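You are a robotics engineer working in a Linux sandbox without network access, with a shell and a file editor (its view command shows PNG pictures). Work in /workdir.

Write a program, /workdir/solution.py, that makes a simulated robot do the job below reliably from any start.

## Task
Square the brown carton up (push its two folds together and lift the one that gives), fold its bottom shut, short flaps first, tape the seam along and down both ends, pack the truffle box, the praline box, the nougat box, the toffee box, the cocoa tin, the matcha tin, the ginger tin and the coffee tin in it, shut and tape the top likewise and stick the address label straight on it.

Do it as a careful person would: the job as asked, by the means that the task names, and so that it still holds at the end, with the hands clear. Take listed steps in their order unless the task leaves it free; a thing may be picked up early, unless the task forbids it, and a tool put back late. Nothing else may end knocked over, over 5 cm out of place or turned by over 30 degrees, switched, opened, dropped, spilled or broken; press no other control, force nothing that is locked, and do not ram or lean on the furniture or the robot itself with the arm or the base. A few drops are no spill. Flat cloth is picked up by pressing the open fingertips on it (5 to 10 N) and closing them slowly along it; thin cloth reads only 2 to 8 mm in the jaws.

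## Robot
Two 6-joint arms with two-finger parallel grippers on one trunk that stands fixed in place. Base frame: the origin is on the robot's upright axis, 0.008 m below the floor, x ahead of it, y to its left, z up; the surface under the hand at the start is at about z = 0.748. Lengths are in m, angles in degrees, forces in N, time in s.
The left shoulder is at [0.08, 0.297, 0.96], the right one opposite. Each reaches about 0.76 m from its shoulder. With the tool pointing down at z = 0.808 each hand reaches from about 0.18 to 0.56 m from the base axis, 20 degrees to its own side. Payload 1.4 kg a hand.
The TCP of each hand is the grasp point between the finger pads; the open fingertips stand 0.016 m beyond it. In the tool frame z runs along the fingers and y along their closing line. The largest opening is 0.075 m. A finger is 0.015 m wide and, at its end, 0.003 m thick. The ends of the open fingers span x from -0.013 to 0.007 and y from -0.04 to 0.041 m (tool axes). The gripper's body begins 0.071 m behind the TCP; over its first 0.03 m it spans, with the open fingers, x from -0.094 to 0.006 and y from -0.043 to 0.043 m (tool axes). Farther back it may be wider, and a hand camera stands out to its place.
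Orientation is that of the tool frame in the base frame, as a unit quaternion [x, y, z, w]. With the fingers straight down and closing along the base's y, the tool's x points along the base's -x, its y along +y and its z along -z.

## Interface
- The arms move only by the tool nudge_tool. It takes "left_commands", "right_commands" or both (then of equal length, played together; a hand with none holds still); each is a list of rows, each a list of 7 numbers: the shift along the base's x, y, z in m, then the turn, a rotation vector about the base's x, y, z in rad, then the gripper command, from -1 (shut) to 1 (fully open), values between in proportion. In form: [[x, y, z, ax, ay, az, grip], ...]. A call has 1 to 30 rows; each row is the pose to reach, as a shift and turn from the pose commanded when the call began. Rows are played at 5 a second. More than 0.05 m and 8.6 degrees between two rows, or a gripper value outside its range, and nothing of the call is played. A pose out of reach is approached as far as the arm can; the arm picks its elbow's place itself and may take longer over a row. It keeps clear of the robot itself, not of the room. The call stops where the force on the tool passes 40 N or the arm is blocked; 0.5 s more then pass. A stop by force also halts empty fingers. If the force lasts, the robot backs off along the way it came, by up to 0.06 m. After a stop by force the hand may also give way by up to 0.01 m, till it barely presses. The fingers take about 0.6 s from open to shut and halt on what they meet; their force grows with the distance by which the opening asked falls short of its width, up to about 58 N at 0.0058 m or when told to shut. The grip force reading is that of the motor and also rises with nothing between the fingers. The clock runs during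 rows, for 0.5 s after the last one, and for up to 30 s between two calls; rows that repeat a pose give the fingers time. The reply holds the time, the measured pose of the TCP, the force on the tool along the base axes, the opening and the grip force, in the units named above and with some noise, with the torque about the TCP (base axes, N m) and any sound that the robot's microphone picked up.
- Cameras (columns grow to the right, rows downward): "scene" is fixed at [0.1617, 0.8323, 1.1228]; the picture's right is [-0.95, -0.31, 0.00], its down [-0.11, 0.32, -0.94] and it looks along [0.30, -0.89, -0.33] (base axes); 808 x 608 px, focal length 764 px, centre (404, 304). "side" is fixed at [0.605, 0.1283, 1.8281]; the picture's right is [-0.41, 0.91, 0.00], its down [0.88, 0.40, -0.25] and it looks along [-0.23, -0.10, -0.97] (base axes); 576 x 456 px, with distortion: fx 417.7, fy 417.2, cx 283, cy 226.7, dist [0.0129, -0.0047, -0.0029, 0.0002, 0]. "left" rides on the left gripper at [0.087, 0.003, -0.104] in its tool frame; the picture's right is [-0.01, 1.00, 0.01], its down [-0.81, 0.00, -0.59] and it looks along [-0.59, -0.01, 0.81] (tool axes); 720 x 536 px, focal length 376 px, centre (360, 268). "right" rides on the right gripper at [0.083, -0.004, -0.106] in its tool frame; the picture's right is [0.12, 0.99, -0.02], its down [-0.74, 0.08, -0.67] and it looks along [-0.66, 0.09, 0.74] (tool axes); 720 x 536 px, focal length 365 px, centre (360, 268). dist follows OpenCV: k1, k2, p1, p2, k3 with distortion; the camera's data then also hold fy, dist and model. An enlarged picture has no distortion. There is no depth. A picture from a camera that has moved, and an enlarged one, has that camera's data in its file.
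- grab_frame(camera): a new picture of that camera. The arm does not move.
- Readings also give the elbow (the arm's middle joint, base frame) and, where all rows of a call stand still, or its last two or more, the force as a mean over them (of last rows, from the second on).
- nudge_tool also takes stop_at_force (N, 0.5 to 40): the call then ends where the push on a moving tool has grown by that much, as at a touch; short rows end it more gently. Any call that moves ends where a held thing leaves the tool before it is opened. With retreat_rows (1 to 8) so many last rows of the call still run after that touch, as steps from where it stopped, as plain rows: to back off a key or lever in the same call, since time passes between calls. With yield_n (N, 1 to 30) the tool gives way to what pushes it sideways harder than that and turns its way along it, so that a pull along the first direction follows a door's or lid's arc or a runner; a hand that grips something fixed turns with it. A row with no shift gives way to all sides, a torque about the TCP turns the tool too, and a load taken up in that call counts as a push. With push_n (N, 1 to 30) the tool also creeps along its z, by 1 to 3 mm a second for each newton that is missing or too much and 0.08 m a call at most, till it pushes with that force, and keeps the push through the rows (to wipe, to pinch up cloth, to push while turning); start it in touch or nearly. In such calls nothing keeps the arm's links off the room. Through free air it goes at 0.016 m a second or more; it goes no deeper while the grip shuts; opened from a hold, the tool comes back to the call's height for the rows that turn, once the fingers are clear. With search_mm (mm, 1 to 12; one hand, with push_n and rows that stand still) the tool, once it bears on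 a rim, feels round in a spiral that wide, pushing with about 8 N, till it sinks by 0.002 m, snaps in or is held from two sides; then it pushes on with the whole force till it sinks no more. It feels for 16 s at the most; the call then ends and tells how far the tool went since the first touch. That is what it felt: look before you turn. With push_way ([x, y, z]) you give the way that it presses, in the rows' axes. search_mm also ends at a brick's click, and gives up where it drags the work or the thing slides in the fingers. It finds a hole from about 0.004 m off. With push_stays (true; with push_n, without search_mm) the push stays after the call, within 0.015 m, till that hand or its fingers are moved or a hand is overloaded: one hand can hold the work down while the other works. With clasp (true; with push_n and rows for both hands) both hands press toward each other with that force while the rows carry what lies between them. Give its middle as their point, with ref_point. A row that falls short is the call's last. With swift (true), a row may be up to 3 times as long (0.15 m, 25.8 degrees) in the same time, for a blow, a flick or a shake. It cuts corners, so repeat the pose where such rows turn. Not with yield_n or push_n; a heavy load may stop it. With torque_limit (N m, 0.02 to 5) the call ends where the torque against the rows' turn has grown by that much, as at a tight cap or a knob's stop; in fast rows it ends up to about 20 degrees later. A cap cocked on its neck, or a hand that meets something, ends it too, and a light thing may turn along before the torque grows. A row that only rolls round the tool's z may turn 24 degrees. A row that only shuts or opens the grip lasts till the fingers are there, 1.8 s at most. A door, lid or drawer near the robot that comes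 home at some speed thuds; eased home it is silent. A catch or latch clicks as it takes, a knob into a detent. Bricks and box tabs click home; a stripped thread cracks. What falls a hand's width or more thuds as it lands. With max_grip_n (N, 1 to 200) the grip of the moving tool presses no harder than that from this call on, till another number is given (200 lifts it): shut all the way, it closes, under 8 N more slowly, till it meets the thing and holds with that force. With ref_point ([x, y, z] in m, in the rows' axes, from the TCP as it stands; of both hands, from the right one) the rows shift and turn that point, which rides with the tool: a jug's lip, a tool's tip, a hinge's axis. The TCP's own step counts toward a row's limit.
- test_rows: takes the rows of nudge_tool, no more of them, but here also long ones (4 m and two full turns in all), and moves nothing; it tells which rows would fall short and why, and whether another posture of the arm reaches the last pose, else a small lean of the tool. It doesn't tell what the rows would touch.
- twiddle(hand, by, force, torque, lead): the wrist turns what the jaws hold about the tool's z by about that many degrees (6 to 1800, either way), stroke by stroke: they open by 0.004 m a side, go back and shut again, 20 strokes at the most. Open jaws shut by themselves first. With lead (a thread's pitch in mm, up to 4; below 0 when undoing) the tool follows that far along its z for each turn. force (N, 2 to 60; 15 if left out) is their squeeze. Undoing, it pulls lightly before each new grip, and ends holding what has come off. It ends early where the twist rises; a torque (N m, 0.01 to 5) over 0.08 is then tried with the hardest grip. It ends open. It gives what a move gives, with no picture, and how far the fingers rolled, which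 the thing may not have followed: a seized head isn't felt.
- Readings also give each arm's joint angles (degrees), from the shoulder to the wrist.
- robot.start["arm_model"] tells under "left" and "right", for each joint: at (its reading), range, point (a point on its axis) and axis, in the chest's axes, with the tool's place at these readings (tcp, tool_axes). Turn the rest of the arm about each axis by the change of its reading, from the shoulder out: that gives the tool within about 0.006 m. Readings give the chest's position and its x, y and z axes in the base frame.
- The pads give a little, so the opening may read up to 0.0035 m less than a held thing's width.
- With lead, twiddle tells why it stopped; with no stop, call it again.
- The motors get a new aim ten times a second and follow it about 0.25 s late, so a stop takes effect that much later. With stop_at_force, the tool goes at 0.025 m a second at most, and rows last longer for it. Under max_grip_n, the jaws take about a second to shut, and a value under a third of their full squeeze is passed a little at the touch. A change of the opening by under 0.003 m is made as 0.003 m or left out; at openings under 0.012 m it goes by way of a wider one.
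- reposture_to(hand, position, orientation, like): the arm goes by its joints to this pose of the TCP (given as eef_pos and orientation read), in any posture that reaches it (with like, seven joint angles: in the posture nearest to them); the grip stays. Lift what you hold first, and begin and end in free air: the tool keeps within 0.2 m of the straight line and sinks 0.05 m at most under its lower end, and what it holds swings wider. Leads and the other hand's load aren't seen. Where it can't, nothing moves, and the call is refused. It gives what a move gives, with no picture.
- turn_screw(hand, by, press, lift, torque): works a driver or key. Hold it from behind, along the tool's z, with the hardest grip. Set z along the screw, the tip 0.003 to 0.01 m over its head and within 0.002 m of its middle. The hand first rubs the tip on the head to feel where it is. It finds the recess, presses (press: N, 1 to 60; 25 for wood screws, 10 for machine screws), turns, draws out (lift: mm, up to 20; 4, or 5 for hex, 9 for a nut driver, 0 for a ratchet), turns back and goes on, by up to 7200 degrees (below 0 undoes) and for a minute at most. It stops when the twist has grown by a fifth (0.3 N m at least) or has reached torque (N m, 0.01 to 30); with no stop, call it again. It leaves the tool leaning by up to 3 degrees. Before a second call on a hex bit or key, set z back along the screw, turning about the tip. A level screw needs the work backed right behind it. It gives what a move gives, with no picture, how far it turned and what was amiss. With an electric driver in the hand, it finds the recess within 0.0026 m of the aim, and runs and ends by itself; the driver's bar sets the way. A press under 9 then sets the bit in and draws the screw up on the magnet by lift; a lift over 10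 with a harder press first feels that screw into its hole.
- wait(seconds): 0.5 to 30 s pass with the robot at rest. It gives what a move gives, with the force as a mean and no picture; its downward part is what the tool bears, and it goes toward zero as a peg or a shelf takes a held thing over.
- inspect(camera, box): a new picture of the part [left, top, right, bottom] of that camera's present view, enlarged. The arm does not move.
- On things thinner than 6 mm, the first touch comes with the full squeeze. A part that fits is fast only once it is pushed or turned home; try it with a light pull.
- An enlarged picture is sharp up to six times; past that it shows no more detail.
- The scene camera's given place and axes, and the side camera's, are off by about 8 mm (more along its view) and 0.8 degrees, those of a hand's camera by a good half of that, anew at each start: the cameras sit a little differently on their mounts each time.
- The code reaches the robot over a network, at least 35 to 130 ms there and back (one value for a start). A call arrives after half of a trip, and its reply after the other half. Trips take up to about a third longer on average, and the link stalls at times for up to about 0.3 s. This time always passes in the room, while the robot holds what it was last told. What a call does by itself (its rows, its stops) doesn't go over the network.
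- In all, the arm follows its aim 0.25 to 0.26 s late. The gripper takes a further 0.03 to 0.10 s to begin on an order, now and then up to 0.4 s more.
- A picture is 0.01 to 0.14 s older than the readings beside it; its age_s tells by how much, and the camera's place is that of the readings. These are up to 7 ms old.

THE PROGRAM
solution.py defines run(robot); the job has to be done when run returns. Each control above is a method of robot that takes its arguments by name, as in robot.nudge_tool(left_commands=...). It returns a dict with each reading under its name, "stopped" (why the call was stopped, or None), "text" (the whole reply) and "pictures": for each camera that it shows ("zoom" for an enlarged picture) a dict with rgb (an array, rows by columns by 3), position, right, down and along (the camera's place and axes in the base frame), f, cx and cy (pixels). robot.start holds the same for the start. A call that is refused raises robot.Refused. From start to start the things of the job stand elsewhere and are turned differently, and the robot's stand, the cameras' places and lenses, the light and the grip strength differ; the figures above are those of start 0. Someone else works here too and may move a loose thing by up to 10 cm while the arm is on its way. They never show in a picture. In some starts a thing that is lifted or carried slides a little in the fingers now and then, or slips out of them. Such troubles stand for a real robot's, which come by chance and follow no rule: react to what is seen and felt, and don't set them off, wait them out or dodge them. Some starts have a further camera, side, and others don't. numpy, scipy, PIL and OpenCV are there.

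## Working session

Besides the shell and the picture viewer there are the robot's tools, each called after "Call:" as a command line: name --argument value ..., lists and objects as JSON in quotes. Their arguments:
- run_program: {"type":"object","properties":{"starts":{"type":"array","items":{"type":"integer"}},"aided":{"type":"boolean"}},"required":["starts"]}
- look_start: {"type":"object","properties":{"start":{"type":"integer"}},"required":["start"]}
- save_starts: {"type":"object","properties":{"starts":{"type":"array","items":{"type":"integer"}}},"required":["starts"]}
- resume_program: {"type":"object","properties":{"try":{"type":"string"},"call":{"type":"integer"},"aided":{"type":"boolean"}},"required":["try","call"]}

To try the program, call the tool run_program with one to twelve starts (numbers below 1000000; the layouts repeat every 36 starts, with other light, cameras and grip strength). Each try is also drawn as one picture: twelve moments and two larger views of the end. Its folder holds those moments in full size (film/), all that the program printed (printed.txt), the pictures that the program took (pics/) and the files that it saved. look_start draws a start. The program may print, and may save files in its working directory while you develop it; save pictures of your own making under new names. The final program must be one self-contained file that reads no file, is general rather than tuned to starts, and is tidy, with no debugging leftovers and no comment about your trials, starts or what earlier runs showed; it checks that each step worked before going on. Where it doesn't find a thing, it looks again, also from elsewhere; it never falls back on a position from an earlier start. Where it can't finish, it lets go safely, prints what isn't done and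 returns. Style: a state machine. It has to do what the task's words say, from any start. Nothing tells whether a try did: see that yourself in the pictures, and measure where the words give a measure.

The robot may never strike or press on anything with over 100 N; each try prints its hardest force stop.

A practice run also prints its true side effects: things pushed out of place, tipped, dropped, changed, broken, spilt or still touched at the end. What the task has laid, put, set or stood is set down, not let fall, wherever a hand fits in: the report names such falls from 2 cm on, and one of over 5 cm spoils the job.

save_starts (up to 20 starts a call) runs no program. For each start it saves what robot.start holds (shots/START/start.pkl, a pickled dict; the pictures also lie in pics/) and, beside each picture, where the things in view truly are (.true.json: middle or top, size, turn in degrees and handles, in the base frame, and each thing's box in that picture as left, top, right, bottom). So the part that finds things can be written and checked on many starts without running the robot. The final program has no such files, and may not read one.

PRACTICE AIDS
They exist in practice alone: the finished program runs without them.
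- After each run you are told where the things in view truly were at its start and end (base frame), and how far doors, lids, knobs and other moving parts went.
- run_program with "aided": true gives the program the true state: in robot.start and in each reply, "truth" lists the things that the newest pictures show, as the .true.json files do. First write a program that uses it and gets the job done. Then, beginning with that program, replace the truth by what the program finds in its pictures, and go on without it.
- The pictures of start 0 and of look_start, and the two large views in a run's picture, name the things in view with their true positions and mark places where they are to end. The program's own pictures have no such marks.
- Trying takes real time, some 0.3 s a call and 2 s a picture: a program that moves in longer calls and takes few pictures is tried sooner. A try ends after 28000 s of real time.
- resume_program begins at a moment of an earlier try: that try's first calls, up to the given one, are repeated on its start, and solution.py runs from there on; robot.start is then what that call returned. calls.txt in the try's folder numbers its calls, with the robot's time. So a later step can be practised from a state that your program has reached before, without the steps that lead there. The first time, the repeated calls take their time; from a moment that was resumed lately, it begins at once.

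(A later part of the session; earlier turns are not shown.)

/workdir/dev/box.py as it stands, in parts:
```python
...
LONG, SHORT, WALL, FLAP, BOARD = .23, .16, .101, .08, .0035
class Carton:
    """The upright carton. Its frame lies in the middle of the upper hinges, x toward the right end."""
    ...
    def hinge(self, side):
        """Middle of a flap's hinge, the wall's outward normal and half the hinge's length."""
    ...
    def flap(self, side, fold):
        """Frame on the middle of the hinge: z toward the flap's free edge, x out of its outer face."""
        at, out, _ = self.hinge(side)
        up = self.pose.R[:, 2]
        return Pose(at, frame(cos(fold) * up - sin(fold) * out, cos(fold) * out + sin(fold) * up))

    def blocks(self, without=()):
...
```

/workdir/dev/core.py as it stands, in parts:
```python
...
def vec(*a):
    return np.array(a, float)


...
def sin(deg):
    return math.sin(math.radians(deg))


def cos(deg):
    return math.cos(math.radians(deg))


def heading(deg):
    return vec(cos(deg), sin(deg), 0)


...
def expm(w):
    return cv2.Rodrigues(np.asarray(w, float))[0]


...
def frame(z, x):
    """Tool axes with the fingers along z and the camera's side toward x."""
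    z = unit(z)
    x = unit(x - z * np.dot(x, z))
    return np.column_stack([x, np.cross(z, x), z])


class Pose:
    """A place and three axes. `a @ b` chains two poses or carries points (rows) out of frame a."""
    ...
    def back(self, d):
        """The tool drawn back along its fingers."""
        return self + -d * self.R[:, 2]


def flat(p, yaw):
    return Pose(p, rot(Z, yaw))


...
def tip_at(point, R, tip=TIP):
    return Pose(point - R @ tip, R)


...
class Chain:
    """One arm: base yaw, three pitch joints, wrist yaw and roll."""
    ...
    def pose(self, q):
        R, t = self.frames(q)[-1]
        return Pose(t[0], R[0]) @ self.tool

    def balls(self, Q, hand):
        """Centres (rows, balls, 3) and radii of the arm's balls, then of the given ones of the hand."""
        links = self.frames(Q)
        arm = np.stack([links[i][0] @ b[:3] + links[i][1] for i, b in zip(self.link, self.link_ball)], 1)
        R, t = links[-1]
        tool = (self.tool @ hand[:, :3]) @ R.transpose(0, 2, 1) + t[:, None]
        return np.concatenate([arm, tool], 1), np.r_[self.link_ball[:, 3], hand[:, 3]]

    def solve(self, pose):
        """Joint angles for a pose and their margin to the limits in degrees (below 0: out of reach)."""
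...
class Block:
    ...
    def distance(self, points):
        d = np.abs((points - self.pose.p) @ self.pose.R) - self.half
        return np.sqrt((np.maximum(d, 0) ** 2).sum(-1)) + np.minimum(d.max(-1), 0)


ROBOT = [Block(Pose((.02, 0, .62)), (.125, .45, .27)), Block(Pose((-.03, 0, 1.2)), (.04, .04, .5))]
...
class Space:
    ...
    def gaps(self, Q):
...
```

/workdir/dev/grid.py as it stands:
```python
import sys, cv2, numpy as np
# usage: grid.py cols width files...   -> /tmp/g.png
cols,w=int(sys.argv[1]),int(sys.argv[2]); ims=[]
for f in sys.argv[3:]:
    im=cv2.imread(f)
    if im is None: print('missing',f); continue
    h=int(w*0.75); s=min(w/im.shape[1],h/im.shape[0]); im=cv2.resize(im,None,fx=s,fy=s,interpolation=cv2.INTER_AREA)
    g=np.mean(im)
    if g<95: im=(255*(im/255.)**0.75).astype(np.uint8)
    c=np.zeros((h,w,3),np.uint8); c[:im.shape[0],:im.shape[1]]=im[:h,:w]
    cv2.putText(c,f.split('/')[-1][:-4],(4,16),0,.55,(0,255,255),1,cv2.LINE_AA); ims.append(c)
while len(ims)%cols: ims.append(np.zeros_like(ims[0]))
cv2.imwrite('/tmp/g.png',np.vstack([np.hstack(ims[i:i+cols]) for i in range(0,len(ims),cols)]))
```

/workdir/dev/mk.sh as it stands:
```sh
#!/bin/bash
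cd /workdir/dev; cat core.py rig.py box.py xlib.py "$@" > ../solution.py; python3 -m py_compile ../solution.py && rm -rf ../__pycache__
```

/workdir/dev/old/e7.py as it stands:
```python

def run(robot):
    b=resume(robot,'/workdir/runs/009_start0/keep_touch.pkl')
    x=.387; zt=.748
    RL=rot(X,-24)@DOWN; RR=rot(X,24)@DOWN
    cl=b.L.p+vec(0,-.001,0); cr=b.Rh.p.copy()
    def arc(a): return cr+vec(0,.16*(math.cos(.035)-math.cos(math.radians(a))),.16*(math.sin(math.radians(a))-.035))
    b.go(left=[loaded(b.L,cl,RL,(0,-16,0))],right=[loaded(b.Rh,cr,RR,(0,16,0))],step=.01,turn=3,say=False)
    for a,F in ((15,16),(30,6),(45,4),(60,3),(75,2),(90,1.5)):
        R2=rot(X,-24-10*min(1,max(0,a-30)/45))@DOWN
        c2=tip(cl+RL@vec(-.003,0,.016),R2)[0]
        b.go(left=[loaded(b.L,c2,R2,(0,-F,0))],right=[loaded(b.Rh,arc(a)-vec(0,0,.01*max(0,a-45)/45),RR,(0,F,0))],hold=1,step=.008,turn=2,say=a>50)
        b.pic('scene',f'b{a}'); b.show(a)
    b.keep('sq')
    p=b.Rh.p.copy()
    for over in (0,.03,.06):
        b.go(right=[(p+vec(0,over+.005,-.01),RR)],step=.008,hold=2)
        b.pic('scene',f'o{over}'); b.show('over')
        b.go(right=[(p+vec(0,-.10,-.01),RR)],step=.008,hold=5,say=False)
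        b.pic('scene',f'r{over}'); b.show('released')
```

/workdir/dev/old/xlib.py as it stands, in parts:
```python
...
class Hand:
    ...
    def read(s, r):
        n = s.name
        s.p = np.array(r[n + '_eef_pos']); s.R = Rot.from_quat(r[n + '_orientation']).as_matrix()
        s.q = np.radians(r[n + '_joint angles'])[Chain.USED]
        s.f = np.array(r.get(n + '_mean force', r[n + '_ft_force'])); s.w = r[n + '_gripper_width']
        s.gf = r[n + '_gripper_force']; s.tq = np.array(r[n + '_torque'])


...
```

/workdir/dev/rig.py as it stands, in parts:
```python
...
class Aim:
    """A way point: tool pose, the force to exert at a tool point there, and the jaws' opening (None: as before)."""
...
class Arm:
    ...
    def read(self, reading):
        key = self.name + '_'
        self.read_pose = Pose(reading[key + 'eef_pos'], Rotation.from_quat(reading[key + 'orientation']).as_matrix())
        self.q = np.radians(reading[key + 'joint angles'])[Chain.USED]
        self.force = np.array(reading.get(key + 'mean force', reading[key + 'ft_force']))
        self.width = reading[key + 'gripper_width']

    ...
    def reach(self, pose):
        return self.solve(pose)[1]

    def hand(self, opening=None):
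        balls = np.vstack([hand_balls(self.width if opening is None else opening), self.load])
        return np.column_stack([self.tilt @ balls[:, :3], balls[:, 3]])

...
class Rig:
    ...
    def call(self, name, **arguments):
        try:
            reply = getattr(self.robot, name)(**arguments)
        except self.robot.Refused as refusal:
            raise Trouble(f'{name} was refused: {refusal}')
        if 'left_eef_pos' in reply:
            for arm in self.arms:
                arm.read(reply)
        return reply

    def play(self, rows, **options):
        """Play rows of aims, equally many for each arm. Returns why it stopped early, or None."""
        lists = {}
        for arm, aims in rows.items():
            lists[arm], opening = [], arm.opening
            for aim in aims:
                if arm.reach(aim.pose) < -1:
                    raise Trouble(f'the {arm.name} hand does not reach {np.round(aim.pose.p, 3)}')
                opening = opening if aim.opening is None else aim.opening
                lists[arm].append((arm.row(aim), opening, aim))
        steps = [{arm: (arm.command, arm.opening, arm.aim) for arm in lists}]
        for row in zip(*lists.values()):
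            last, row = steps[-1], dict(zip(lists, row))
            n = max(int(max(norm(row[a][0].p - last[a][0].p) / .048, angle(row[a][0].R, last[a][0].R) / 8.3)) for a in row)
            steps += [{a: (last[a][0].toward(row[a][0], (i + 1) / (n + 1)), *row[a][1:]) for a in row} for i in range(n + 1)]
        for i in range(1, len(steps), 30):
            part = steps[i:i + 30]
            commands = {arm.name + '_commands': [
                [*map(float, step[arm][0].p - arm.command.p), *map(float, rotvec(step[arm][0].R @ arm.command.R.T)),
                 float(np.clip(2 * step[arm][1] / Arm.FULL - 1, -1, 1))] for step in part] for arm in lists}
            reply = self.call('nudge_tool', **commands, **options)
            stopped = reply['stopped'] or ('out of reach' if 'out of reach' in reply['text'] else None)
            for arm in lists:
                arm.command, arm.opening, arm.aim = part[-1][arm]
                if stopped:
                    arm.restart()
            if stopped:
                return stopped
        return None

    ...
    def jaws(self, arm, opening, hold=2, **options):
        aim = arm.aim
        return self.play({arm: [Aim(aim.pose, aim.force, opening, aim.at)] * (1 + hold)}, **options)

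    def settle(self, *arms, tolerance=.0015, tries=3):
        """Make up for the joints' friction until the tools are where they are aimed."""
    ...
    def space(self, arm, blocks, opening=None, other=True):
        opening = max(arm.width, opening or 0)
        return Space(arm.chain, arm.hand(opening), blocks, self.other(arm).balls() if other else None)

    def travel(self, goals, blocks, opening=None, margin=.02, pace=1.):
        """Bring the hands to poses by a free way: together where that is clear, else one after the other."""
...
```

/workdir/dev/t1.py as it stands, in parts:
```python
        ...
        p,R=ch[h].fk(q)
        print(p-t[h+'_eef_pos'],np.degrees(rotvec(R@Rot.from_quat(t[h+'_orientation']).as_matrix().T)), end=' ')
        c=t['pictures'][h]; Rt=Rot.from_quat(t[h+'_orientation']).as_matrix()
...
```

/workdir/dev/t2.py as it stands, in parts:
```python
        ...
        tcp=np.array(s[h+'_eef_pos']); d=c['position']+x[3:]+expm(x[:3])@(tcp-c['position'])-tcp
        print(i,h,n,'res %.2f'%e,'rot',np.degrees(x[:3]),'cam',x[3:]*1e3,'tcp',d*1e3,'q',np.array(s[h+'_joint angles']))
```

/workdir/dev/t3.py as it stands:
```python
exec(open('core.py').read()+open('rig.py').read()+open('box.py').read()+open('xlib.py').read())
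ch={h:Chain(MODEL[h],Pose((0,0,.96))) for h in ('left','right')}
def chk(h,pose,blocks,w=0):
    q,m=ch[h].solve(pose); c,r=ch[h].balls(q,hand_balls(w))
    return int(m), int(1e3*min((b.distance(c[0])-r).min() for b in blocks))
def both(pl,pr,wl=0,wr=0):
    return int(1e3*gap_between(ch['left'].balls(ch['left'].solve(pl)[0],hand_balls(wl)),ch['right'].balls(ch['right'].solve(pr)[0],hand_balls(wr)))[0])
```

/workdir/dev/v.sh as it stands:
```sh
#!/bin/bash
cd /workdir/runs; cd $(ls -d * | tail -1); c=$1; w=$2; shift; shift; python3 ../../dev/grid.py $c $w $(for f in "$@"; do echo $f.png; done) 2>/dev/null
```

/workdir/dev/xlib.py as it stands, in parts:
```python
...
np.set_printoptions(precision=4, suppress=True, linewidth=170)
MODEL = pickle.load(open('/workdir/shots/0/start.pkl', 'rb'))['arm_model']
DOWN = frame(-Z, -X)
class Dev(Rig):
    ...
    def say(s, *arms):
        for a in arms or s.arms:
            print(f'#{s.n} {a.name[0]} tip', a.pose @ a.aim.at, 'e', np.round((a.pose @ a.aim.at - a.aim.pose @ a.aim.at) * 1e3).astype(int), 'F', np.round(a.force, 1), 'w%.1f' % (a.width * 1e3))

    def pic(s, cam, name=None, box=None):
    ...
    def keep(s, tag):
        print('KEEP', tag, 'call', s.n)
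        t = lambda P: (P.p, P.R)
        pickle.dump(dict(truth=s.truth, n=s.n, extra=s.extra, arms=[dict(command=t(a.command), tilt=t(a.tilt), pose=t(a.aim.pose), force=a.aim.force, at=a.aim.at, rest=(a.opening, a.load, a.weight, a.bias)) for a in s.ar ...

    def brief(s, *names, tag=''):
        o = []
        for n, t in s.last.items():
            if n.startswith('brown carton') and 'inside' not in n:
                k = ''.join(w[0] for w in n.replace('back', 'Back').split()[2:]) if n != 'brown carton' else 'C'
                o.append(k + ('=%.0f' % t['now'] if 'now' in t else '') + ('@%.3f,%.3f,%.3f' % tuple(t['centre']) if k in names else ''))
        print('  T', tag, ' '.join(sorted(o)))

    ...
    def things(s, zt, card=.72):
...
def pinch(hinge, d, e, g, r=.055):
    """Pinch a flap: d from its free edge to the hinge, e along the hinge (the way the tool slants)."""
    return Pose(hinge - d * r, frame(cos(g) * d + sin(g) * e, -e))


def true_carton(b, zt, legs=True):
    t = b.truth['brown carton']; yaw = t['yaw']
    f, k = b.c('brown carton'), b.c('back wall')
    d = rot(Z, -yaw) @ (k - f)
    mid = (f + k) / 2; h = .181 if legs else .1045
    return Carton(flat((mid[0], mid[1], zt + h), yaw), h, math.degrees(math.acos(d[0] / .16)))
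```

Call:
resume_program --try "023_start0" --call 92 --aided true

```text
start 0: the program ran to its end; ended at 157 s after 17 calls; force stops 0; side effects: order carton left bottom is still touched; order carton back bottom is still touched; order carton right bottom is still touched; picture: runs/024_start0/film.png
truly, at the start (base frame, m): brown carton middle [0.387, 0.045, 0.749], turned -89.0 degrees; truffle box middle [0.423, 0.257, 0.766], turned -152.0 degrees; brown carton inside top [0.343, 0.044, 0.831], turned -89.0 degrees; praline box middle [0.328, 0.382, 0.766], turned 79.0 degrees; nougat box middle [0.602, 0.26, 0.766], turned 83.0 degrees; toffee box middle [0.51, 0.197, 0.766], turned -107.0 degrees; cocoa tin middle [0.322, 0.272, 0.766], turned 84.0 degrees; matcha tin middle [0.476, 0.336, 0.766], turned -6.0 degrees; ginger tin middle [0.392, 0.38, 0.766], turned 173.0 degrees; coffee tin middle [0.311, 0.206, 0.766], turned 79.0 degrees; address label middle [0.366, -0.559, 0.823], turned -68.0 degrees; brown carton back bottom flap middle [0.3, -0.117, 0.759], turned to 0.0 degrees (shut 90.0, open 0.0); brown carton front bottom flap middle [0.296, 0.043, 0.749], turned to 0.0 degrees (shut 90.0, open 0.0); brown carton left bottom flap middle [0.299, 0.078, 0.756], turned to 0.0 degrees (shut 90.0, open 0.0); brown carton back wall middle [0.391, -0.115, 0.759], turned to 178.0 degrees (shut 90.0, open 0.0); brown carton left wall middle [0.387, 0.08, 0.756], turned to 2.0 degrees (shut 90.0, open 0.0)
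truly, at the end (base frame, m): brown carton middle [0.287, -0.087, 0.888], turned -19.0 degrees; truffle box middle [0.423, 0.257, 0.766], turned -152.0 degrees; brown carton inside top [0.316, -0.019, 0.945], turned -19.0 degrees; praline box middle [0.328, 0.382, 0.766], turned 79.0 degrees; nougat box middle [0.602, 0.26, 0.766], turned 83.0 degrees; toffee box middle [0.51, 0.197, 0.766], turned -107.0 degrees; cocoa tin middle [0.322, 0.272, 0.766], turned 84.0 degrees; matcha tin middle [0.476, 0.336, 0.766], turned -6.0 degrees; ginger tin middle [0.392, 0.38, 0.766], turned 173.0 degrees; coffee tin middle [0.311, 0.206, 0.766], turned 79.0 degrees; address label middle [0.366, -0.559, 0.823], turned -68.0 degrees; brown carton right bottom flap middle [0.467, -0.098, 0.968], turned to 8.3 degrees (shut 90.0, open 0.0); brown carton left bottom flap middle [0.254, -0.029, 0.988], turned to 6.4 degrees (shut 90.0, open 0.0); brown carton back bottom flap middle [0.437, -0.011, 0.987], turned to -21.7 degrees (shut 90.0, open 0.0); brown carton right wall middle [0.468, -0.087, 0.882], turned to 47.6 degrees (shut 90.0, open 0.0); brown carton front bottom flap middle [0.289, -0.106, 0.977], turned to -2.6 degrees (shut 90.0, open 0.0)
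truly, parts that move: brown carton back bottom flap turns from 90 (shut) to 0 (open) degrees: 0 at the start, -21.7 to 1.2 on the way, -21.7 at the end; brown carton front bottom flap turns from 90 (shut) to 0 (open) degrees: 0 at the start, -8 to 0 on the way, -2.6 at the end; brown carton left bottom flap turns from 90 (shut) to 0 (open) degrees: 0 at the start, 0 to 9.2 on the way, 6.4 at the end; brown carton back wall turns from 90 (shut) to 0 (open) degrees: 178 at the start, 102.7 to 178 on the way, 109.6 at the end; brown carton left wall turns from 90 (shut) to 0 (open) degrees: 2 at the start, 2 to 88.3 on the way, 55.8 at the end; brown carton right wall turns from 90 (shut) to 0 (open) degrees: 88.3 at the start, 20.5 to 88.3 on the way, 47.6 at the end; brown carton right top flap turns from 90 (shut) to 0 (open) degrees: -0 at the start, -0 to -0 on the way, -0 at the end; brown carton right bottom flap turns from 90 (shut) to 0 (open) degrees: -0 at the start, -0 to 21.3 on the way, 8.3 at the end
[ 0.409 -0.046  0.929] 71.03589542923889
#97 l tip [0.33   0.0187 0.9754] e [-8  7  0] F [-2.9  3.1 -0.4] w0.0
#97 r tip [ 0.4729 -0.1249  0.9825] e [12 -6  6] F [-2.  -3.2 -1.9] w0.0
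  T 30 Bbf=-2 C@0.325,-0.109,0.879 lbf=9 lw=56 rbf=7 rw=56
#99 l tip [0.3445 0.0008 0.9665] e [-10   3  10] F [-5.4  4.1  2.5] w0.0
#99 r tip [ 0.4682 -0.1133  0.9817] e [22 -6 24] F [-0.6 -3.9  2.5] w0.0
  T 60 Bbf=-5 C@0.313,-0.111,0.879 fbf=-6 lbf=9 rbf=8 rw=40
#101 l tip [ 0.3579 -0.013   0.9569] e [-3 -4 27] F [-4.   2.2  8.8] w0.0
#101 r tip [ 0.4614 -0.1046  0.9646] e [23 -5 33] F [-0.3 -4.   7.4] w0.0
  T 90 Bbf=-13 C@0.308,-0.093,0.879 fbf=-6 lbf=8 rbf=16 rw=28
#103 l tip [0.3227 0.0347 0.9786] e [ 1  0 -2] F [ 1.8 -1.9  0.7] w0.0
#103 r tip [ 0.4744 -0.1384  0.982 ] e [-1  2  1] F [4.3 1.7 2. ] w0.0
  T 0 Bbf=-13 C@0.297,-0.092,0.878 lbf=7 lw=56 rbf=4 rw=56
#105 l tip [ 0.3648 -0.0145  0.9407] e [ 7 -9 39] F [-5.   5.  10.7] w0.0
#105 r tip [ 0.4531 -0.1041  0.9458] e [11 -1 43] F [-2.6 -3.9 10.6] w0.0
  T 120 Bbf=-21 C@0.305,-0.071,0.879 fbf=-8 lbf=9 rbf=21 rw=20
#107 l tip [0.3396 0.0133 0.9719] e [ 2  2 -3] F [ 2.6 -1.7  0.2] w0.0
#107 r tip [ 0.4607 -0.1179  0.9766] e [0 1 1] F [2.2 0.9 0.9] w0.0
  T 30 Bbf=-22 C@0.287,-0.087,0.888 fbf=-3 lbf=6 rbf=8 rw=48
  T  Bbf=-22 C@0.287,-0.087,0.888 fbf=-3 lbf=6 rbf=8 rw=48
KEEP f call 109
```

```bash
cd /workdir/dev; ./v.sh 3 520 a97 a99 a101 a103 a105 e
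```

```text
(no output)
```

View /tmp/g.png

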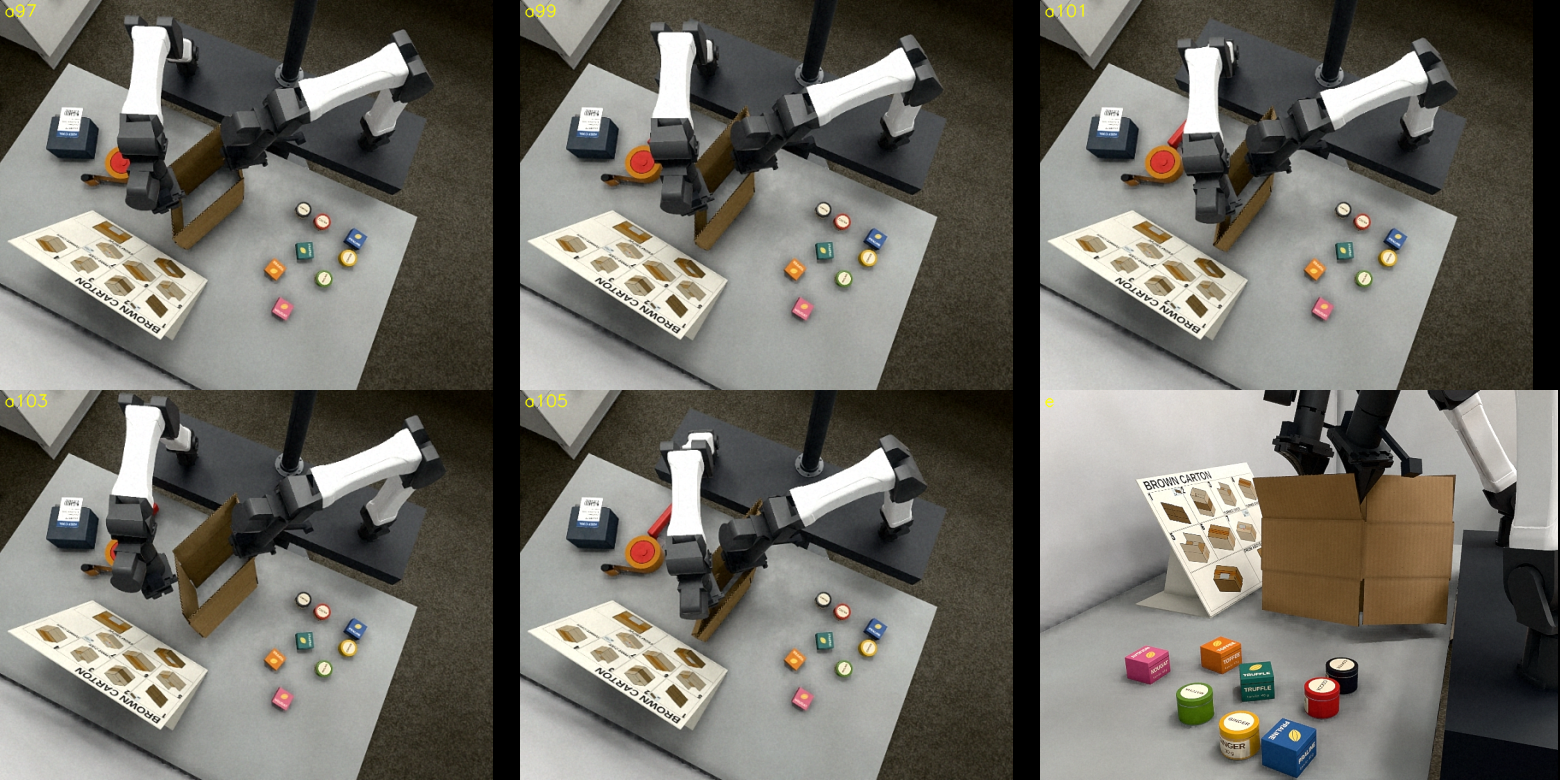

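```bash
cd /workdir/dev; cat > e6.py <<'E'

def run(robot):
    b=Dev(robot,'023_start0/stood'); L,R=b.arms; zt=.748
    C=true_carton(b,zt); print(C.pose.p,C.corner)
    u,v=C.pose.R[:,0],C.pose.R[:,1]; back=C.hinge('back')[0]
    def P(cor): return pinch(back-C.pose.R@heading(cor)*SHORT+u*.03+Z*.005,-Z,u,35)
    b.travel({R:P(70).back(.06)},b.things(zt)+C.blocks(),opening=.05)
    b.go({R:P(70)},speed=.06); b.jaws(R,0); b.say()
    def sweep(a0,a1): b.go({R:[P(a) for a in np.linspace(a0,a1,9)[1:]]},speed=.08,hold=2)
    sweep(70,150); b.say(); b.pic('side','a'); b.brief('C',tag=150)
    sweep(150,90); b.say(); b.pic('side','b'); b.brief('C',tag=90)
    b.go({R:Aim(P(90),opening=.05),L:Aim(L.aim.pose,opening=.05)},hold=4)
    b.go({h:h.aim.pose.back(.06) for h in b.arms},hold=1)
    b.pic('side','c'); b.brief('C',tag='free'); b.pic('scene','d'); b.brief('C',tag='free')
    b.keep('square')
    C=true_carton(b,zt); print(C.pose.p,C.corner)
    u,v=C.pose.R[:,0],C.pose.R[:,1]; KL=vec(.007,0,.016)
    def at(a):
        rho=.055; ll=np.interp(a,(0,90,150),(30,28,15)); lr=np.interp(a,(0,45,90,120),(25,15,5,0))
        return {L:Aim(tip_at(C.flap('left',a)@vec(.004,.015,rho),frame(-Z*cos(ll)+u*sin(ll),-u),KL),at=KL),
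                R:Aim(tip_at(C.flap('right',a)@vec(.006,-.015,rho),frame(-Z*cos(lr)+v*sin(lr),-v)))}
    def go(As,**k):
        ws=[at(a) for a in As]; b.go({h:[w[h] for w in ws] for h in b.arms},**k)
    B=b.things(zt)+C.blocks()
    b.travel({h:k.pose for h,k in at(-25).items()},B,opening=0)
    go([-10],speed=.04); b.settle(L,R)
    for As in ((0,15,30),(45,60),(75,90),(60,30,0),(30,60,90,105,120),(90,60,30)):
        go(As,speed=.04,hold=3); b.say(); b.pic('side',f'a{b.n}'); b.brief('C',tag=As[-1])
    b.pic('scene','e'); b.brief('C')
    b.keep('f')
E
./mk.sh e6.py
```

```text
(no output)
```

Call:
resume_program --try "023_start0" --call 88 --aided true

```text
start 0: the program crashed; ended at 126 s after 0 calls; force stops 0; side effects: order carton back bottom is still touched; picture: runs/025_start0/film.png
truly, at the start (base frame, m): brown carton middle [0.387, 0.045, 0.749], turned -89.0 degrees; truffle box middle [0.423, 0.257, 0.766], turned -152.0 degrees; brown carton inside top [0.343, 0.044, 0.831], turned -89.0 degrees; praline box middle [0.328, 0.382, 0.766], turned 79.0 degrees; nougat box middle [0.602, 0.26, 0.766], turned 83.0 degrees; toffee box middle [0.51, 0.197, 0.766], turned -107.0 degrees; cocoa tin middle [0.322, 0.272, 0.766], turned 84.0 degrees; matcha tin middle [0.476, 0.336, 0.766], turned -6.0 degrees; ginger tin middle [0.392, 0.38, 0.766], turned 173.0 degrees; coffee tin middle [0.311, 0.206, 0.766], turned 79.0 degrees; address label middle [0.366, -0.559, 0.823], turned -68.0 degrees; brown carton back bottom flap middle [0.3, -0.117, 0.759], turned to 0.0 degrees (shut 90.0, open 0.0); brown carton front bottom flap middle [0.296, 0.043, 0.749], turned to 0.0 degrees (shut 90.0, open 0.0); brown carton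 left bottom flap middle [0.299, 0.078, 0.756], turned to 0.0 degrees (shut 90.0, open 0.0); brown carton back wall middle [0.391, -0.115, 0.759], turned to 178.0 degrees (shut 90.0, open 0.0); brown carton left wall middle [0.387, 0.08, 0.756], turned to 2.0 degrees (shut 90.0, open 0.0)
truly, at the end (base frame, m): brown carton middle [0.338, -0.084, 0.885], turned -42.0 degrees; truffle box middle [0.423, 0.257, 0.766], turned -152.0 degrees; brown carton inside top [0.393, -0.021, 0.927], turned -42.0 degrees; praline box middle [0.328, 0.382, 0.766], turned 79.0 degrees; nougat box middle [0.602, 0.26, 0.766], turned 83.0 degrees; toffee box middle [0.51, 0.197, 0.766], turned -107.0 degrees; cocoa tin middle [0.322, 0.272, 0.766], turned 84.0 degrees; matcha tin middle [0.476, 0.336, 0.766], turned -6.0 degrees; ginger tin middle [0.392, 0.38, 0.766], turned 173.0 degrees; coffee tin middle [0.311, 0.206, 0.766], turned 79.0 degrees; address label middle [0.366, -0.559, 0.823], turned -68.0 degrees; brown carton back bottom flap middle [0.482, -0.001, 0.972], turned to 1.2 degrees (shut 90.0, open 0.0); brown carton back wall middle [0.481, -0.004, 0.88], turned to 109.7 degrees (shut 90.0, open 0.0); brown carton right bottom flap middle [0.498, -0.119, 0.971], turned to -0.0 degrees (shut 90.0, open 0.0); brown carton left bottom flap middle [0.324, 0.037, 0.969], turned to -0.0 degrees (shut 90.0, open 0.0); brown carton front bottom flap middle [0.34, -0.081, 0.976], turned to -0.0 degrees (shut 90.0, open 0.0)
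truly, parts that move: brown carton back bottom flap turns from 90 (shut) to 0 (open) degrees: 0 at the start, -12.1 to 1.2 on the way, 1.2 at the end; brown carton front bottom flap turns from 90 (shut) to 0 (open) degrees: 0 at the start, 0 to 0 on the way, -0 at the end; brown carton left bottom flap turns from 90 (shut) to 0 (open) degrees: 0 at the start, 0 to 0 on the way, -0 at the end; brown carton back wall turns from 90 (shut) to 0 (open) degrees: 178 at the start, 102.7 to 178 on the way, 109.7 at the end; brown carton left wall turns from 90 (shut) to 0 (open) degrees: 2 at the start, 2 to 88.3 on the way, 77.3 at the end; brown carton right wall turns from 90 (shut) to 0 (open) degrees: 88.3 at the start, 58.5 to 88.3 on the way, 58.5 at the end; brown carton right top flap turns from 90 (shut) to 0 (open) degrees: -0 at the start, -0 to -0 on the way, -0 at the end; brown carton right bottom flap turns from 90 (shut) to 0 (open) degrees: -0 at the start, -0 to -0 on the way, -0 at the end
[ 0.4095 -0.044   0.929 ] 70.75426399160054
Traceback (most recent call last):
  File "solution.py", line 627, in run
    b.travel({R:P(70).back(.06)},b.things(zt)+C.blocks(),opening=.05)
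    ~~~~~~~~^^^^^^^^^^^^^^^^^^^^^^^^^^^^^^^^^^^^^^^^^^^^^^^^^^^^^^^^^
  File "solution.py", line 443, in travel
    raise Trouble(f'the {arm.name} hand does not reach {np.round(pose.p, 3)}')
<run_path>.Trouble: the right hand does not reach [ 0.335 -0.078  1.038]
```

```bash
cd /workdir/dev; sed -i 's/+u\*.03+Z\*.005,-Z,u,35)/+u*.04,-Z,-u,-40)/; s/P(70).back(.06)/P(70).back(.055)/' e6.py; cat > /tmp/a.py <<'E'
from t3 import *
zt=.748
C=Carton(flat((.409,-.044,zt+.181),-42),.181,70)
u,v=C.pose.R[:,0],C.pose.R[:,1];back=C.hinge('back')[0]
pl=pinch(back,-Z,u,48)
def P(cor): return pinch(back-C.pose.R@heading(cor)*SHORT+u*.04,-Z,-u,-40)
print(chk('right',P(70).back(.055),C.blocks(),.05),both(pl,P(70).back(.055),0,.05),chk('right',P(90).back(.06),ROBOT),chk('left',pl.back(.06),ROBOT))
for a in (70,90,120,150):
    C.corner=a; C.pose.p=back-C.pose.R@heading(a)*.08
    print(a,chk('right',P(a),C.blocks(('front',))),both(pl,P(a)))
E
./q < /tmp/a.py; ./mk.sh e6.py
```

```text
(3, 0) 29 (10, 21) (59, 21)
70 (18, 6) 45
90 (24, 17) 31
120 (9, 20) 0
150 (2, 20) -3
```

```bash
cd /workdir/dev; cat > /tmp/a.py <<'E'
from t3 import *
zt=.748
C=Carton(flat((.409,-.044,zt+.181),-42),.181,70)
u,v=C.pose.R[:,0],C.pose.R[:,1];back=C.hinge('back')[0]
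pl=pinch(back,-Z,u,48)
for s,g,o in ((1,35,.03),(1,35,.06),(1,25,.04),(1,45,.06),(-1,-40,.07),(-1,-50,.07)):
  def P(cor): return pinch(back-C.pose.R@heading(cor)*SHORT+u*o,-Z,s*u,g,.06)
  C.corner=70; C.pose.p=back-C.pose.R@heading(70)*.08
  out=[chk('right',P(70).back(.045),C.blocks(),.05),chk('right',P(90).back(.045),ROBOT)]
  for a in (70,90,120,150):
    C.corner=a; C.pose.p=back-C.pose.R@heading(a)*.08
    out.append((chk('right',P(a),C.blocks(('front',))),both(pl,P(a))))
  print(s,g,o,out)
E
./q < /tmp/a.py
```

```text
1 35 0.03 [(0, 20), (8, 21), ((12, 6), 18), ((19, 6), 39), ((23, 6), 66), ((11, 6), 43)]
1 35 0.06 [(4, 20), (11, 21), ((16, 17), 22), ((22, 18), 49), ((24, 18), 83), ((0, 10), 56)]
1 25 0.04 [(1, 21), (5, 21), ((12, 33), 24), ((16, 34), 54), ((15, 34), 75), ((-14, 26), 54)]
1 45 0.06 [(5, 10), (15, 21), ((18, 1), 16), ((27, 3), 37), ((34, 3), 65), ((26, 4), 59)]
-1 -40 0.07 [(9, 15), (18, 21), ((21, 29), 26), ((18, 29), 25), ((3, 23), 13), ((-1, 9), 28)]
-1 -50 0.07 [(9, 0), (21, 21), ((23, 12), 46), ((20, 20), 24), ((2, 21), 7), ((-4, 8), 9)]
```

```bash
cd /workdir/dev; sed -i 's/+u\*.04,-Z,-u,-40)/+u*.055,-Z,u,38,.06)/; s/P(70).back(.055)/P(70).back(.045)/; s/h.aim.pose.back(.06)/h.aim.pose.back(.05)/' e6.py; ./mk.sh e6.py
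```

```text
(no output)
```

Call:
resume_program --try "023_start0" --call 88 --aided true

```text
start 0: the program crashed; ended at 146 s after 11 calls; force stops 0; side effects: none; picture: runs/026_start0/film.png
truly, at the start (base frame, m): brown carton middle [0.387, 0.045, 0.749], turned -89.0 degrees; truffle box middle [0.423, 0.257, 0.766], turned -152.0 degrees; brown carton inside top [0.343, 0.044, 0.831], turned -89.0 degrees; praline box middle [0.328, 0.382, 0.766], turned 79.0 degrees; nougat box middle [0.602, 0.26, 0.766], turned 83.0 degrees; toffee box middle [0.51, 0.197, 0.766], turned -107.0 degrees; cocoa tin middle [0.322, 0.272, 0.766], turned 84.0 degrees; matcha tin middle [0.476, 0.336, 0.766], turned -6.0 degrees; ginger tin middle [0.392, 0.38, 0.766], turned 173.0 degrees; coffee tin middle [0.311, 0.206, 0.766], turned 79.0 degrees; address label middle [0.366, -0.559, 0.823], turned -68.0 degrees; brown carton back bottom flap middle [0.3, -0.117, 0.759], turned to 0.0 degrees (shut 90.0, open 0.0); brown carton front bottom flap middle [0.296, 0.043, 0.749], turned to 0.0 degrees (shut 90.0, open 0.0); brown carton left bottom flap middle [0.299, 0.078, 0.756], turned to 0.0 degrees (shut 90.0, open 0.0); brown carton back wall middle [0.391, -0.115, 0.759], turned to 178.0 degrees (shut 90.0, open 0.0); brown carton left wall middle [0.387, 0.08, 0.756], turned to 2.0 degrees (shut 90.0, open 0.0)
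truly, at the end (base frame, m): brown carton middle [0.374, -0.124, 0.879], turned -41.0 degrees; truffle box middle [0.423, 0.257, 0.766], turned -152.0 degrees; brown carton inside top [0.428, -0.062, 0.924], turned -41.0 degrees; praline box middle [0.328, 0.382, 0.766], turned 79.0 degrees; nougat box middle [0.602, 0.26, 0.766], turned 83.0 degrees; toffee box middle [0.51, 0.197, 0.766], turned -107.0 degrees; cocoa tin middle [0.322, 0.272, 0.766], turned 84.0 degrees; matcha tin middle [0.476, 0.336, 0.766], turned -6.0 degrees; ginger tin middle [0.392, 0.38, 0.766], turned 173.0 degrees; coffee tin middle [0.311, 0.206, 0.766], turned 79.0 degrees; address label middle [0.366, -0.559, 0.823], turned -68.0 degrees; brown carton front bottom flap middle [0.375, -0.123, 0.971], turned to 0.8 degrees (shut 90.0, open 0.0); brown carton back bottom flap middle [0.486, -0.003, 0.971], turned to -0.7 degrees (shut 90.0, open 0.0); brown carton left bottom flap middle [0.341, 0.013, 0.967], turned to -0.4 degrees (shut 90.0, open 0.0); brown carton right bottom flap middle [0.518, -0.14, 0.967], turned to -0.0 degrees (shut 90.0, open 0.0); brown carton back wall middle [0.485, -0.003, 0.879], turned to 92.0 degrees (shut 90.0, open 0.0)
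truly, parts that move: brown carton back bottom flap turns from 90 (shut) to 0 (open) degrees: 0 at the start, -0.7 to 3 on the way, -0.7 at the end; brown carton front bottom flap turns from 90 (shut) to 0 (open) degrees: 0 at the start, 0 to 2.2 on the way, 0.8 at the end; brown carton left bottom flap turns from 90 (shut) to 0 (open) degrees: 0 at the start, -0.5 to 0 on the way, -0.4 at the end; brown carton back wall turns from 90 (shut) to 0 (open) degrees: 178 at the start, 91.9 to 178 on the way, 92 at the end; brown carton left wall turns from 90 (shut) to 0 (open) degrees: 2 at the start, 2 to 2 on the way, 2 at the end; brown carton right bottom flap turns from 90 (shut) to 0 (open) degrees: -0 at the start, -0 to -0 on the way, -0 at the end; brown carton right wall turns from 90 (shut) to 0 (open) degrees: 70.3 at the start, 70.3 to 135 on the way, 135 at the end
[ 0.4095 -0.044   0.929 ] 70.75426399160054
#91 l tip [0.4904 0.0021 0.9827] e [-5 -8  7] F [ 1.3 -1.7  2.9] w2.9
#91 r tip [ 0.389  -0.121   0.9786] e [1 5 0] F [-0.   0.3 -0.2] w2.5
#92 l tip [0.4981 0.007  0.9829] e [ 3 -3  7] F [ 4.4 -3.   1.6] w2.9
#92 r tip [ 0.5644 -0.194   0.9821] e [-15   9   4] F [-10.9  -0.3  -2.3] w2.5
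  T 150 Bbf=3 C@0.507,-0.158,0.887 fbf=2 lbf=-0 rbf=-0 rw=135
#94 l tip [0.4938 0.0019 0.9831] e [-1 -8  8] F [ 2.2 -2.   2.1] w2.9
#94 r tip [ 0.4247 -0.1598  0.9757] e [ 2 10 -2] F [1.9 0.7 0.1] w2.5
  T 90 Bbf=-1 Bw=92 C@0.375,-0.122,0.881 fbf=1 lbf=-0 rbf=-0
  T free Bbf=-1 Bw=92 C@0.374,-0.124,0.879 fbf=1 lbf=-0 rbf=-0
  T free Bbf=-1 Bw=92 C@0.374,-0.124,0.879 fbf=1 lbf=-0 rbf=-0
KEEP square call 99
[ 0.4295 -0.0635  0.929 ] 88.42788554564815
Traceback (most recent call last):
  File "solution.py", line 645, in run
    b.travel({h:k.pose for h,k in at(-25).items()},B,opening=0)
    ~~~~~~~~^^^^^^^^^^^^^^^^^^^^^^^^^^^^^^^^^^^^^^^^^^^^^^^^^^^
  File "solution.py", line 464, in travel
    raise Trouble(f'no free way for the {arm.name} hand')
<run_path>.Trouble: no free way for the right hand
```

```bash
cd /workdir/dev; cat >> t3.py <<'E'
class Fake:
    """Ideal robot for dry runs."""
    class Refused(Exception): pass
    def __init__(s, keep=None, start=None):
        s.start = dict(pickle.load(open('/workdir/shots/0/start.pkl', 'rb'))) if start is None else start
        s.P = {h: Pose(s.start[h+'_eef_pos'], Rotation.from_quat(s.start[h+'_orientation']).as_matrix()) for h in ch}; s.w = {h: .075 for h in ch}; s.t = 0
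        if keep:
            k = pickle.load(open('/workdir/runs/' + keep + '.pkl', 'rb'))
            for h, d in zip(ch, k['arms']): s.P[h] = Pose(*d['command']); s.w[h] = d['rest'][0]
        s.start.update(s.reply())
    def reply(s):
        r = dict(stopped=None, text='', time=s.t)
        for h in ch:
            q = np.zeros(7); q[Chain.USED] = ch[h].solve(s.P[h])[0]
            r.update({h+'_eef_pos': s.P[h].p, h+'_orientation': Rotation.from_matrix(s.P[h].R).as_quat(), h+'_joint angles': np.degrees(q), h+'_ft_force': np.zeros(3), h+'_gripper_width': s.w[h]})
        return r
    def nudge_tool(s, **k):
        n = 0
        for h in ch:
            if h+'_commands' in k:
                c = k[h+'_commands'][-1]; n = len(k[h+'_commands'])
                s.P[h] = Pose(s.P[h].p + c[:3], expm(c[3:6]) @ s.P[h].R); s.w[h] = (c[6]+1)/2*.075
        s.t += n*.2+.7
        return s.reply()
def dry(script, keep=None):
    g = globals(); exec(open(script).read(), g)
    Dev.pic = lambda *a, **k: None; Dev.keep = lambda *a: None; Dev.say = lambda *a: None; Dev.brief = lambda *a, **k: None
    f = Fake(keep); g['run'](f); print('dry ok', round(f.t))
E
python3 - <<'E'
s=open('e6.py').read()
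i=s.index("    C=true_carton(b,zt); print(C.pose.p,C.corner)\n    u,v=C.pose.R[:,0],C.pose.R[:,1]; KL")
open('e7.py','w').write("\ndef run(robot):\n    b=Dev(robot,'026_start0/square'); L,R=b.arms; zt=.748\n"+s[i:])
E
cat > /tmp/a.py <<'E'
from t3 import *
f=Fake('026_start0/square'); b=Dev(f,'026_start0/square'); L,R=b.arms; zt=.748
C=true_carton(b,zt);u,v=C.pose.R[:,0],C.pose.R[:,1]
B=b.things(zt)+C.blocks()
for a in (-25,-10,0):
  pr=tip_at(C.flap('right',a)@vec(.006,-.015,.055),frame(-Z*cos(25)+v*sin(25),-v))
  sp=b.space(R,B,0); print(R.reach(pr),sp.gaps(np.array([R.q,R.solve(pr)[0]])), np.degrees(R.q),np.degrees(R.solve(pr)[0]))
E
./q < /tmp/a.py
```

```text
19.837115557988323 [ 0.0165 -0.0129] [ 36.1207  14.6702  78.9893  77.2143 127.0534  75.0517] [ 12.831   37.3754  53.8333  68.1629  75.557  -33.527 ]
20.184389596954457 [0.0165 0.0008] [ 36.1207  14.6702  78.9893  77.2143 127.0534  75.0517] [ 14.2318  35.277   55.9478  67.8156  76.0544 -32.1762]
20.949657259180068 [0.0165 0.0105] [ 36.1207  14.6702  78.9893  77.2143 127.0534  75.0517] [ 15.2624  33.7266  58.0279  67.0503  76.425  -31.1862]
```

```bash
cd /workdir/dev; cat > /tmp/a.py <<'E'
from t3 import *
f=Fake('026_start0/square'); b=Dev(f,'026_start0/square'); L,R=b.arms; zt=.748
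C=true_carton(b,zt);u,v=C.pose.R[:,0],C.pose.R[:,1]
B=b.things(zt)+C.blocks()
pr=tip_at(C.flap('right',-25)@vec(.006,-.015,.055),frame(-Z*cos(25)+v*sin(25),-v))
c,r=R.chain.balls(R.solve(pr)[0],R.hand(.05))
for k in B:
    d=k.distance(c[0])-r
    if d.min()<.02: print(k.pose.p,k.half,d.min(),d.argmin(),c[0][d.argmin()])
print(R.width)
E
./q < /tmp/a.py
```

```text
[ 0.5163 -0.1389  0.9655] [0.002 0.08  0.04 ] -0.011133236815271223 22 [ 0.4946 -0.1613  1.0032]
0.05
```

```bash
cd /workdir/dev; sed -i 's/    B=b.things(zt)+C.blocks()/    B=b.things(zt)+C.blocks(); b.go({h:Aim(h.aim.pose,opening=0) for h in b.arms},hold=2)/' e7.py; echo "from t3 import *
dry('e7.py','026_start0/square')" | ./q && ./mk.sh e7.py
```

```text
[ 0.4295 -0.0635  0.929 ] 88.42788554564815
  !! 100 None ['']
  !! 101 None ['']
  !! 102 None ['']
  !! 103 None ['']
  !! 104 None ['']
  !! 105 None ['']
  !! 106 None ['']
  !! 107 None ['']
  !! 108 None ['']
dry ok 25
```

Call:
resume_program --try "026_start0" --call 99 --aided true

```text
start 0: the program ran to its end; ended at 176 s after 19 calls; force stops 0; side effects: order carton back bottom is still touched; picture: runs/027_start0/film.png
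truly, at the start (base frame, m): brown carton middle [0.387, 0.045, 0.749], turned -89.0 degrees; truffle box middle [0.423, 0.257, 0.766], turned -152.0 degrees; brown carton inside top [0.343, 0.044, 0.831], turned -89.0 degrees; praline box middle [0.328, 0.382, 0.766], turned 79.0 degrees; nougat box middle [0.602, 0.26, 0.766], turned 83.0 degrees; toffee box middle [0.51, 0.197, 0.766], turned -107.0 degrees; cocoa tin middle [0.322, 0.272, 0.766], turned 84.0 degrees; matcha tin middle [0.476, 0.336, 0.766], turned -6.0 degrees; ginger tin middle [0.392, 0.38, 0.766], turned 173.0 degrees; coffee tin middle [0.311, 0.206, 0.766], turned 79.0 degrees; address label middle [0.366, -0.559, 0.823], turned -68.0 degrees; brown carton back bottom flap middle [0.3, -0.117, 0.759], turned to 0.0 degrees (shut 90.0, open 0.0); brown carton front bottom flap middle [0.296, 0.043, 0.749], turned to 0.0 degrees (shut 90.0, open 0.0); brown carton left bottom flap middle [0.299, 0.078, 0.756], turned to 0.0 degrees (shut 90.0, open 0.0); brown carton back wall middle [0.391, -0.115, 0.759], turned to 178.0 degrees (shut 90.0, open 0.0); brown carton left wall middle [0.387, 0.08, 0.756], turned to 2.0 degrees (shut 90.0, open 0.0)
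truly, at the end (base frame, m): brown carton middle [0.259, -0.174, 0.893], turned -46.0 degrees; truffle box middle [0.423, 0.257, 0.766], turned -152.0 degrees; brown carton inside top [0.315, -0.112, 0.934], turned -46.0 degrees; praline box middle [0.328, 0.382, 0.766], turned 79.0 degrees; nougat box middle [0.602, 0.26, 0.766], turned 83.0 degrees; toffee box middle [0.51, 0.197, 0.766], turned -107.0 degrees; cocoa tin middle [0.322, 0.272, 0.766], turned 84.0 degrees; matcha tin middle [0.476, 0.336, 0.766], turned -6.0 degrees; ginger tin middle [0.392, 0.38, 0.766], turned 173.0 degrees; coffee tin middle [0.311, 0.206, 0.766], turned 79.0 degrees; address label middle [0.366, -0.559, 0.823], turned -68.0 degrees; brown carton back bottom flap middle [0.393, -0.082, 0.983], turned to 1.9 degrees (shut 90.0, open 0.0); brown carton right bottom flap middle [0.403, -0.205, 0.995], turned to 1.4 degrees (shut 90.0, open 0.0); brown carton left bottom flap middle [0.244, -0.038, 0.964], turned to -0.4 degrees (shut 90.0, open 0.0); brown carton right wall middle [0.41, -0.216, 0.908], turned to 75.9 degrees (shut 90.0, open 0.0); brown carton back wall middle [0.4, -0.092, 0.893], turned to 104.1 degrees (shut 90.0, open 0.0)
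truly, parts that move: brown carton back bottom flap turns from 90 (shut) to 0 (open) degrees: 0 at the start, -2.3 to 3 on the way, 1.9 at the end; brown carton front bottom flap turns from 90 (shut) to 0 (open) degrees: 0 at the start, -1.3 to 2.2 on the way, -1.3 at the end; brown carton left bottom flap turns from 90 (shut) to 0 (open) degrees: 0 at the start, -0.5 to 0 on the way, -0.4 at the end; brown carton back wall turns from 90 (shut) to 0 (open) degrees: 178 at the start, 87.1 to 178 on the way, 104.1 at the end; brown carton left wall turns from 90 (shut) to 0 (open) degrees: 2 at the start, 2 to 2 on the way, 2 at the end; brown carton right bottom flap turns from 90 (shut) to 0 (open) degrees: -0 at the start, -0 to 3.4 on the way, 1.4 at the end; brown carton right wall turns from 90 (shut) to 0 (open) degrees: 70.3 at the start, 65.7 to 135 on the way, 75.9 at the end; brown carton back top flap turns from 90 (shut) to 0 (open) degrees: -1 at the start, -1 to -1 on the way, -1 at the end
[ 0.4295 -0.0635  0.929 ] 88.42788554564815
#106 l tip [ 0.3475 -0.0214  1.0024] e [-3 -6 27] F [-4.   3.6  8.1] w2.2
#106 r tip [ 0.4898 -0.1372  0.9804] e [ 0 -2  4] F [-1.6 -1.  -0.9] w0.0
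  T 30 Bbf=0 Bw=101 C@0.252,-0.164,0.879 lbf=-0 rbf=-0 rw=79
#108 l tip [ 0.3552 -0.0302  1.0019] e [-11   0  45] F [-8.8  8.3 15.5] w2.2
#108 r tip [ 0.4832 -0.1337  0.9731] e [ 10 -14  15] F [-2.7 -4.   0.8] w0.0
  T 60 Bbf=1 Bw=104 C@0.252,-0.163,0.879 fbf=-1 lbf=-0 rbf=3 rw=76
#110 l tip [ 0.3571 -0.033   0.9967] e [-16   3  67] F [-12.7  11.3  23.5] w2.2
#110 r tip [ 0.4882 -0.1392  0.9636] e [ 23 -26  32] F [-1.6 -7.2  5.8] w0.0
  T 90 Bbf=1 Bw=105 C@0.253,-0.163,0.879 fbf=-1 lbf=-0 rbf=3 rw=75
#112 l tip [ 0.3428 -0.0166  1.0058] e [ 13 -20  25] F [ 3.1 -2.7  6.6] w2.2
#112 r tip [ 0.5092 -0.1551  0.9801] e [-1 -1  0] F [-0.6 -0.1 -0.5] w0.0
  T 0 Bbf=1 Bw=102 C@0.248,-0.160,0.887 lbf=-0 rbf=1 rw=78
#114 l tip [ 0.3914 -0.0728  0.9915] e [ 22 -40  90] F [-5.9  5.5 22.5] w2.2
#114 r tip [ 0.4759 -0.1153  0.9042] e [7 0 1] F [-0.2 -1.1  0.4] w0.0
  T 120 Bbf=2 Btf=-1 Bw=114 C@0.267,-0.172,0.879 lbf=-0 rbf=1 rw=66
#116 l tip [ 0.3658 -0.0396  1.0074] e [ 16 -24  32] F [ 3.8 -3.4  7.4] w2.2
#116 r tip [ 0.4893 -0.1324  0.9769] e [0 3 1] F [2.6 2.4 1.4] w0.0
  T 30 Bbf=2 Bw=104 C@0.259,-0.174,0.893 lbf=-0 rbf=1 rw=76
  T  Bbf=2 Bw=104 C@0.259,-0.174,0.893 lbf=-0 rbf=1 rw=76
KEEP f call 118
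```

```bash
cd /workdir/dev; cat ../runs/027_start0/calls.txt | tail -20 | cut -c1-200 | head -8; ./v.sh 3 520 a106 a110 e
```

```text
99 146.2 s grab_frame
100 147.9 s nudge_tool
101 152.7 s nudge_tool
102 153.7 s nudge_tool
103 154.7 s nudge_tool
104 155.7 s nudge_tool
105 156.7 s nudge_tool
106 159.1 s nudge_tool
```

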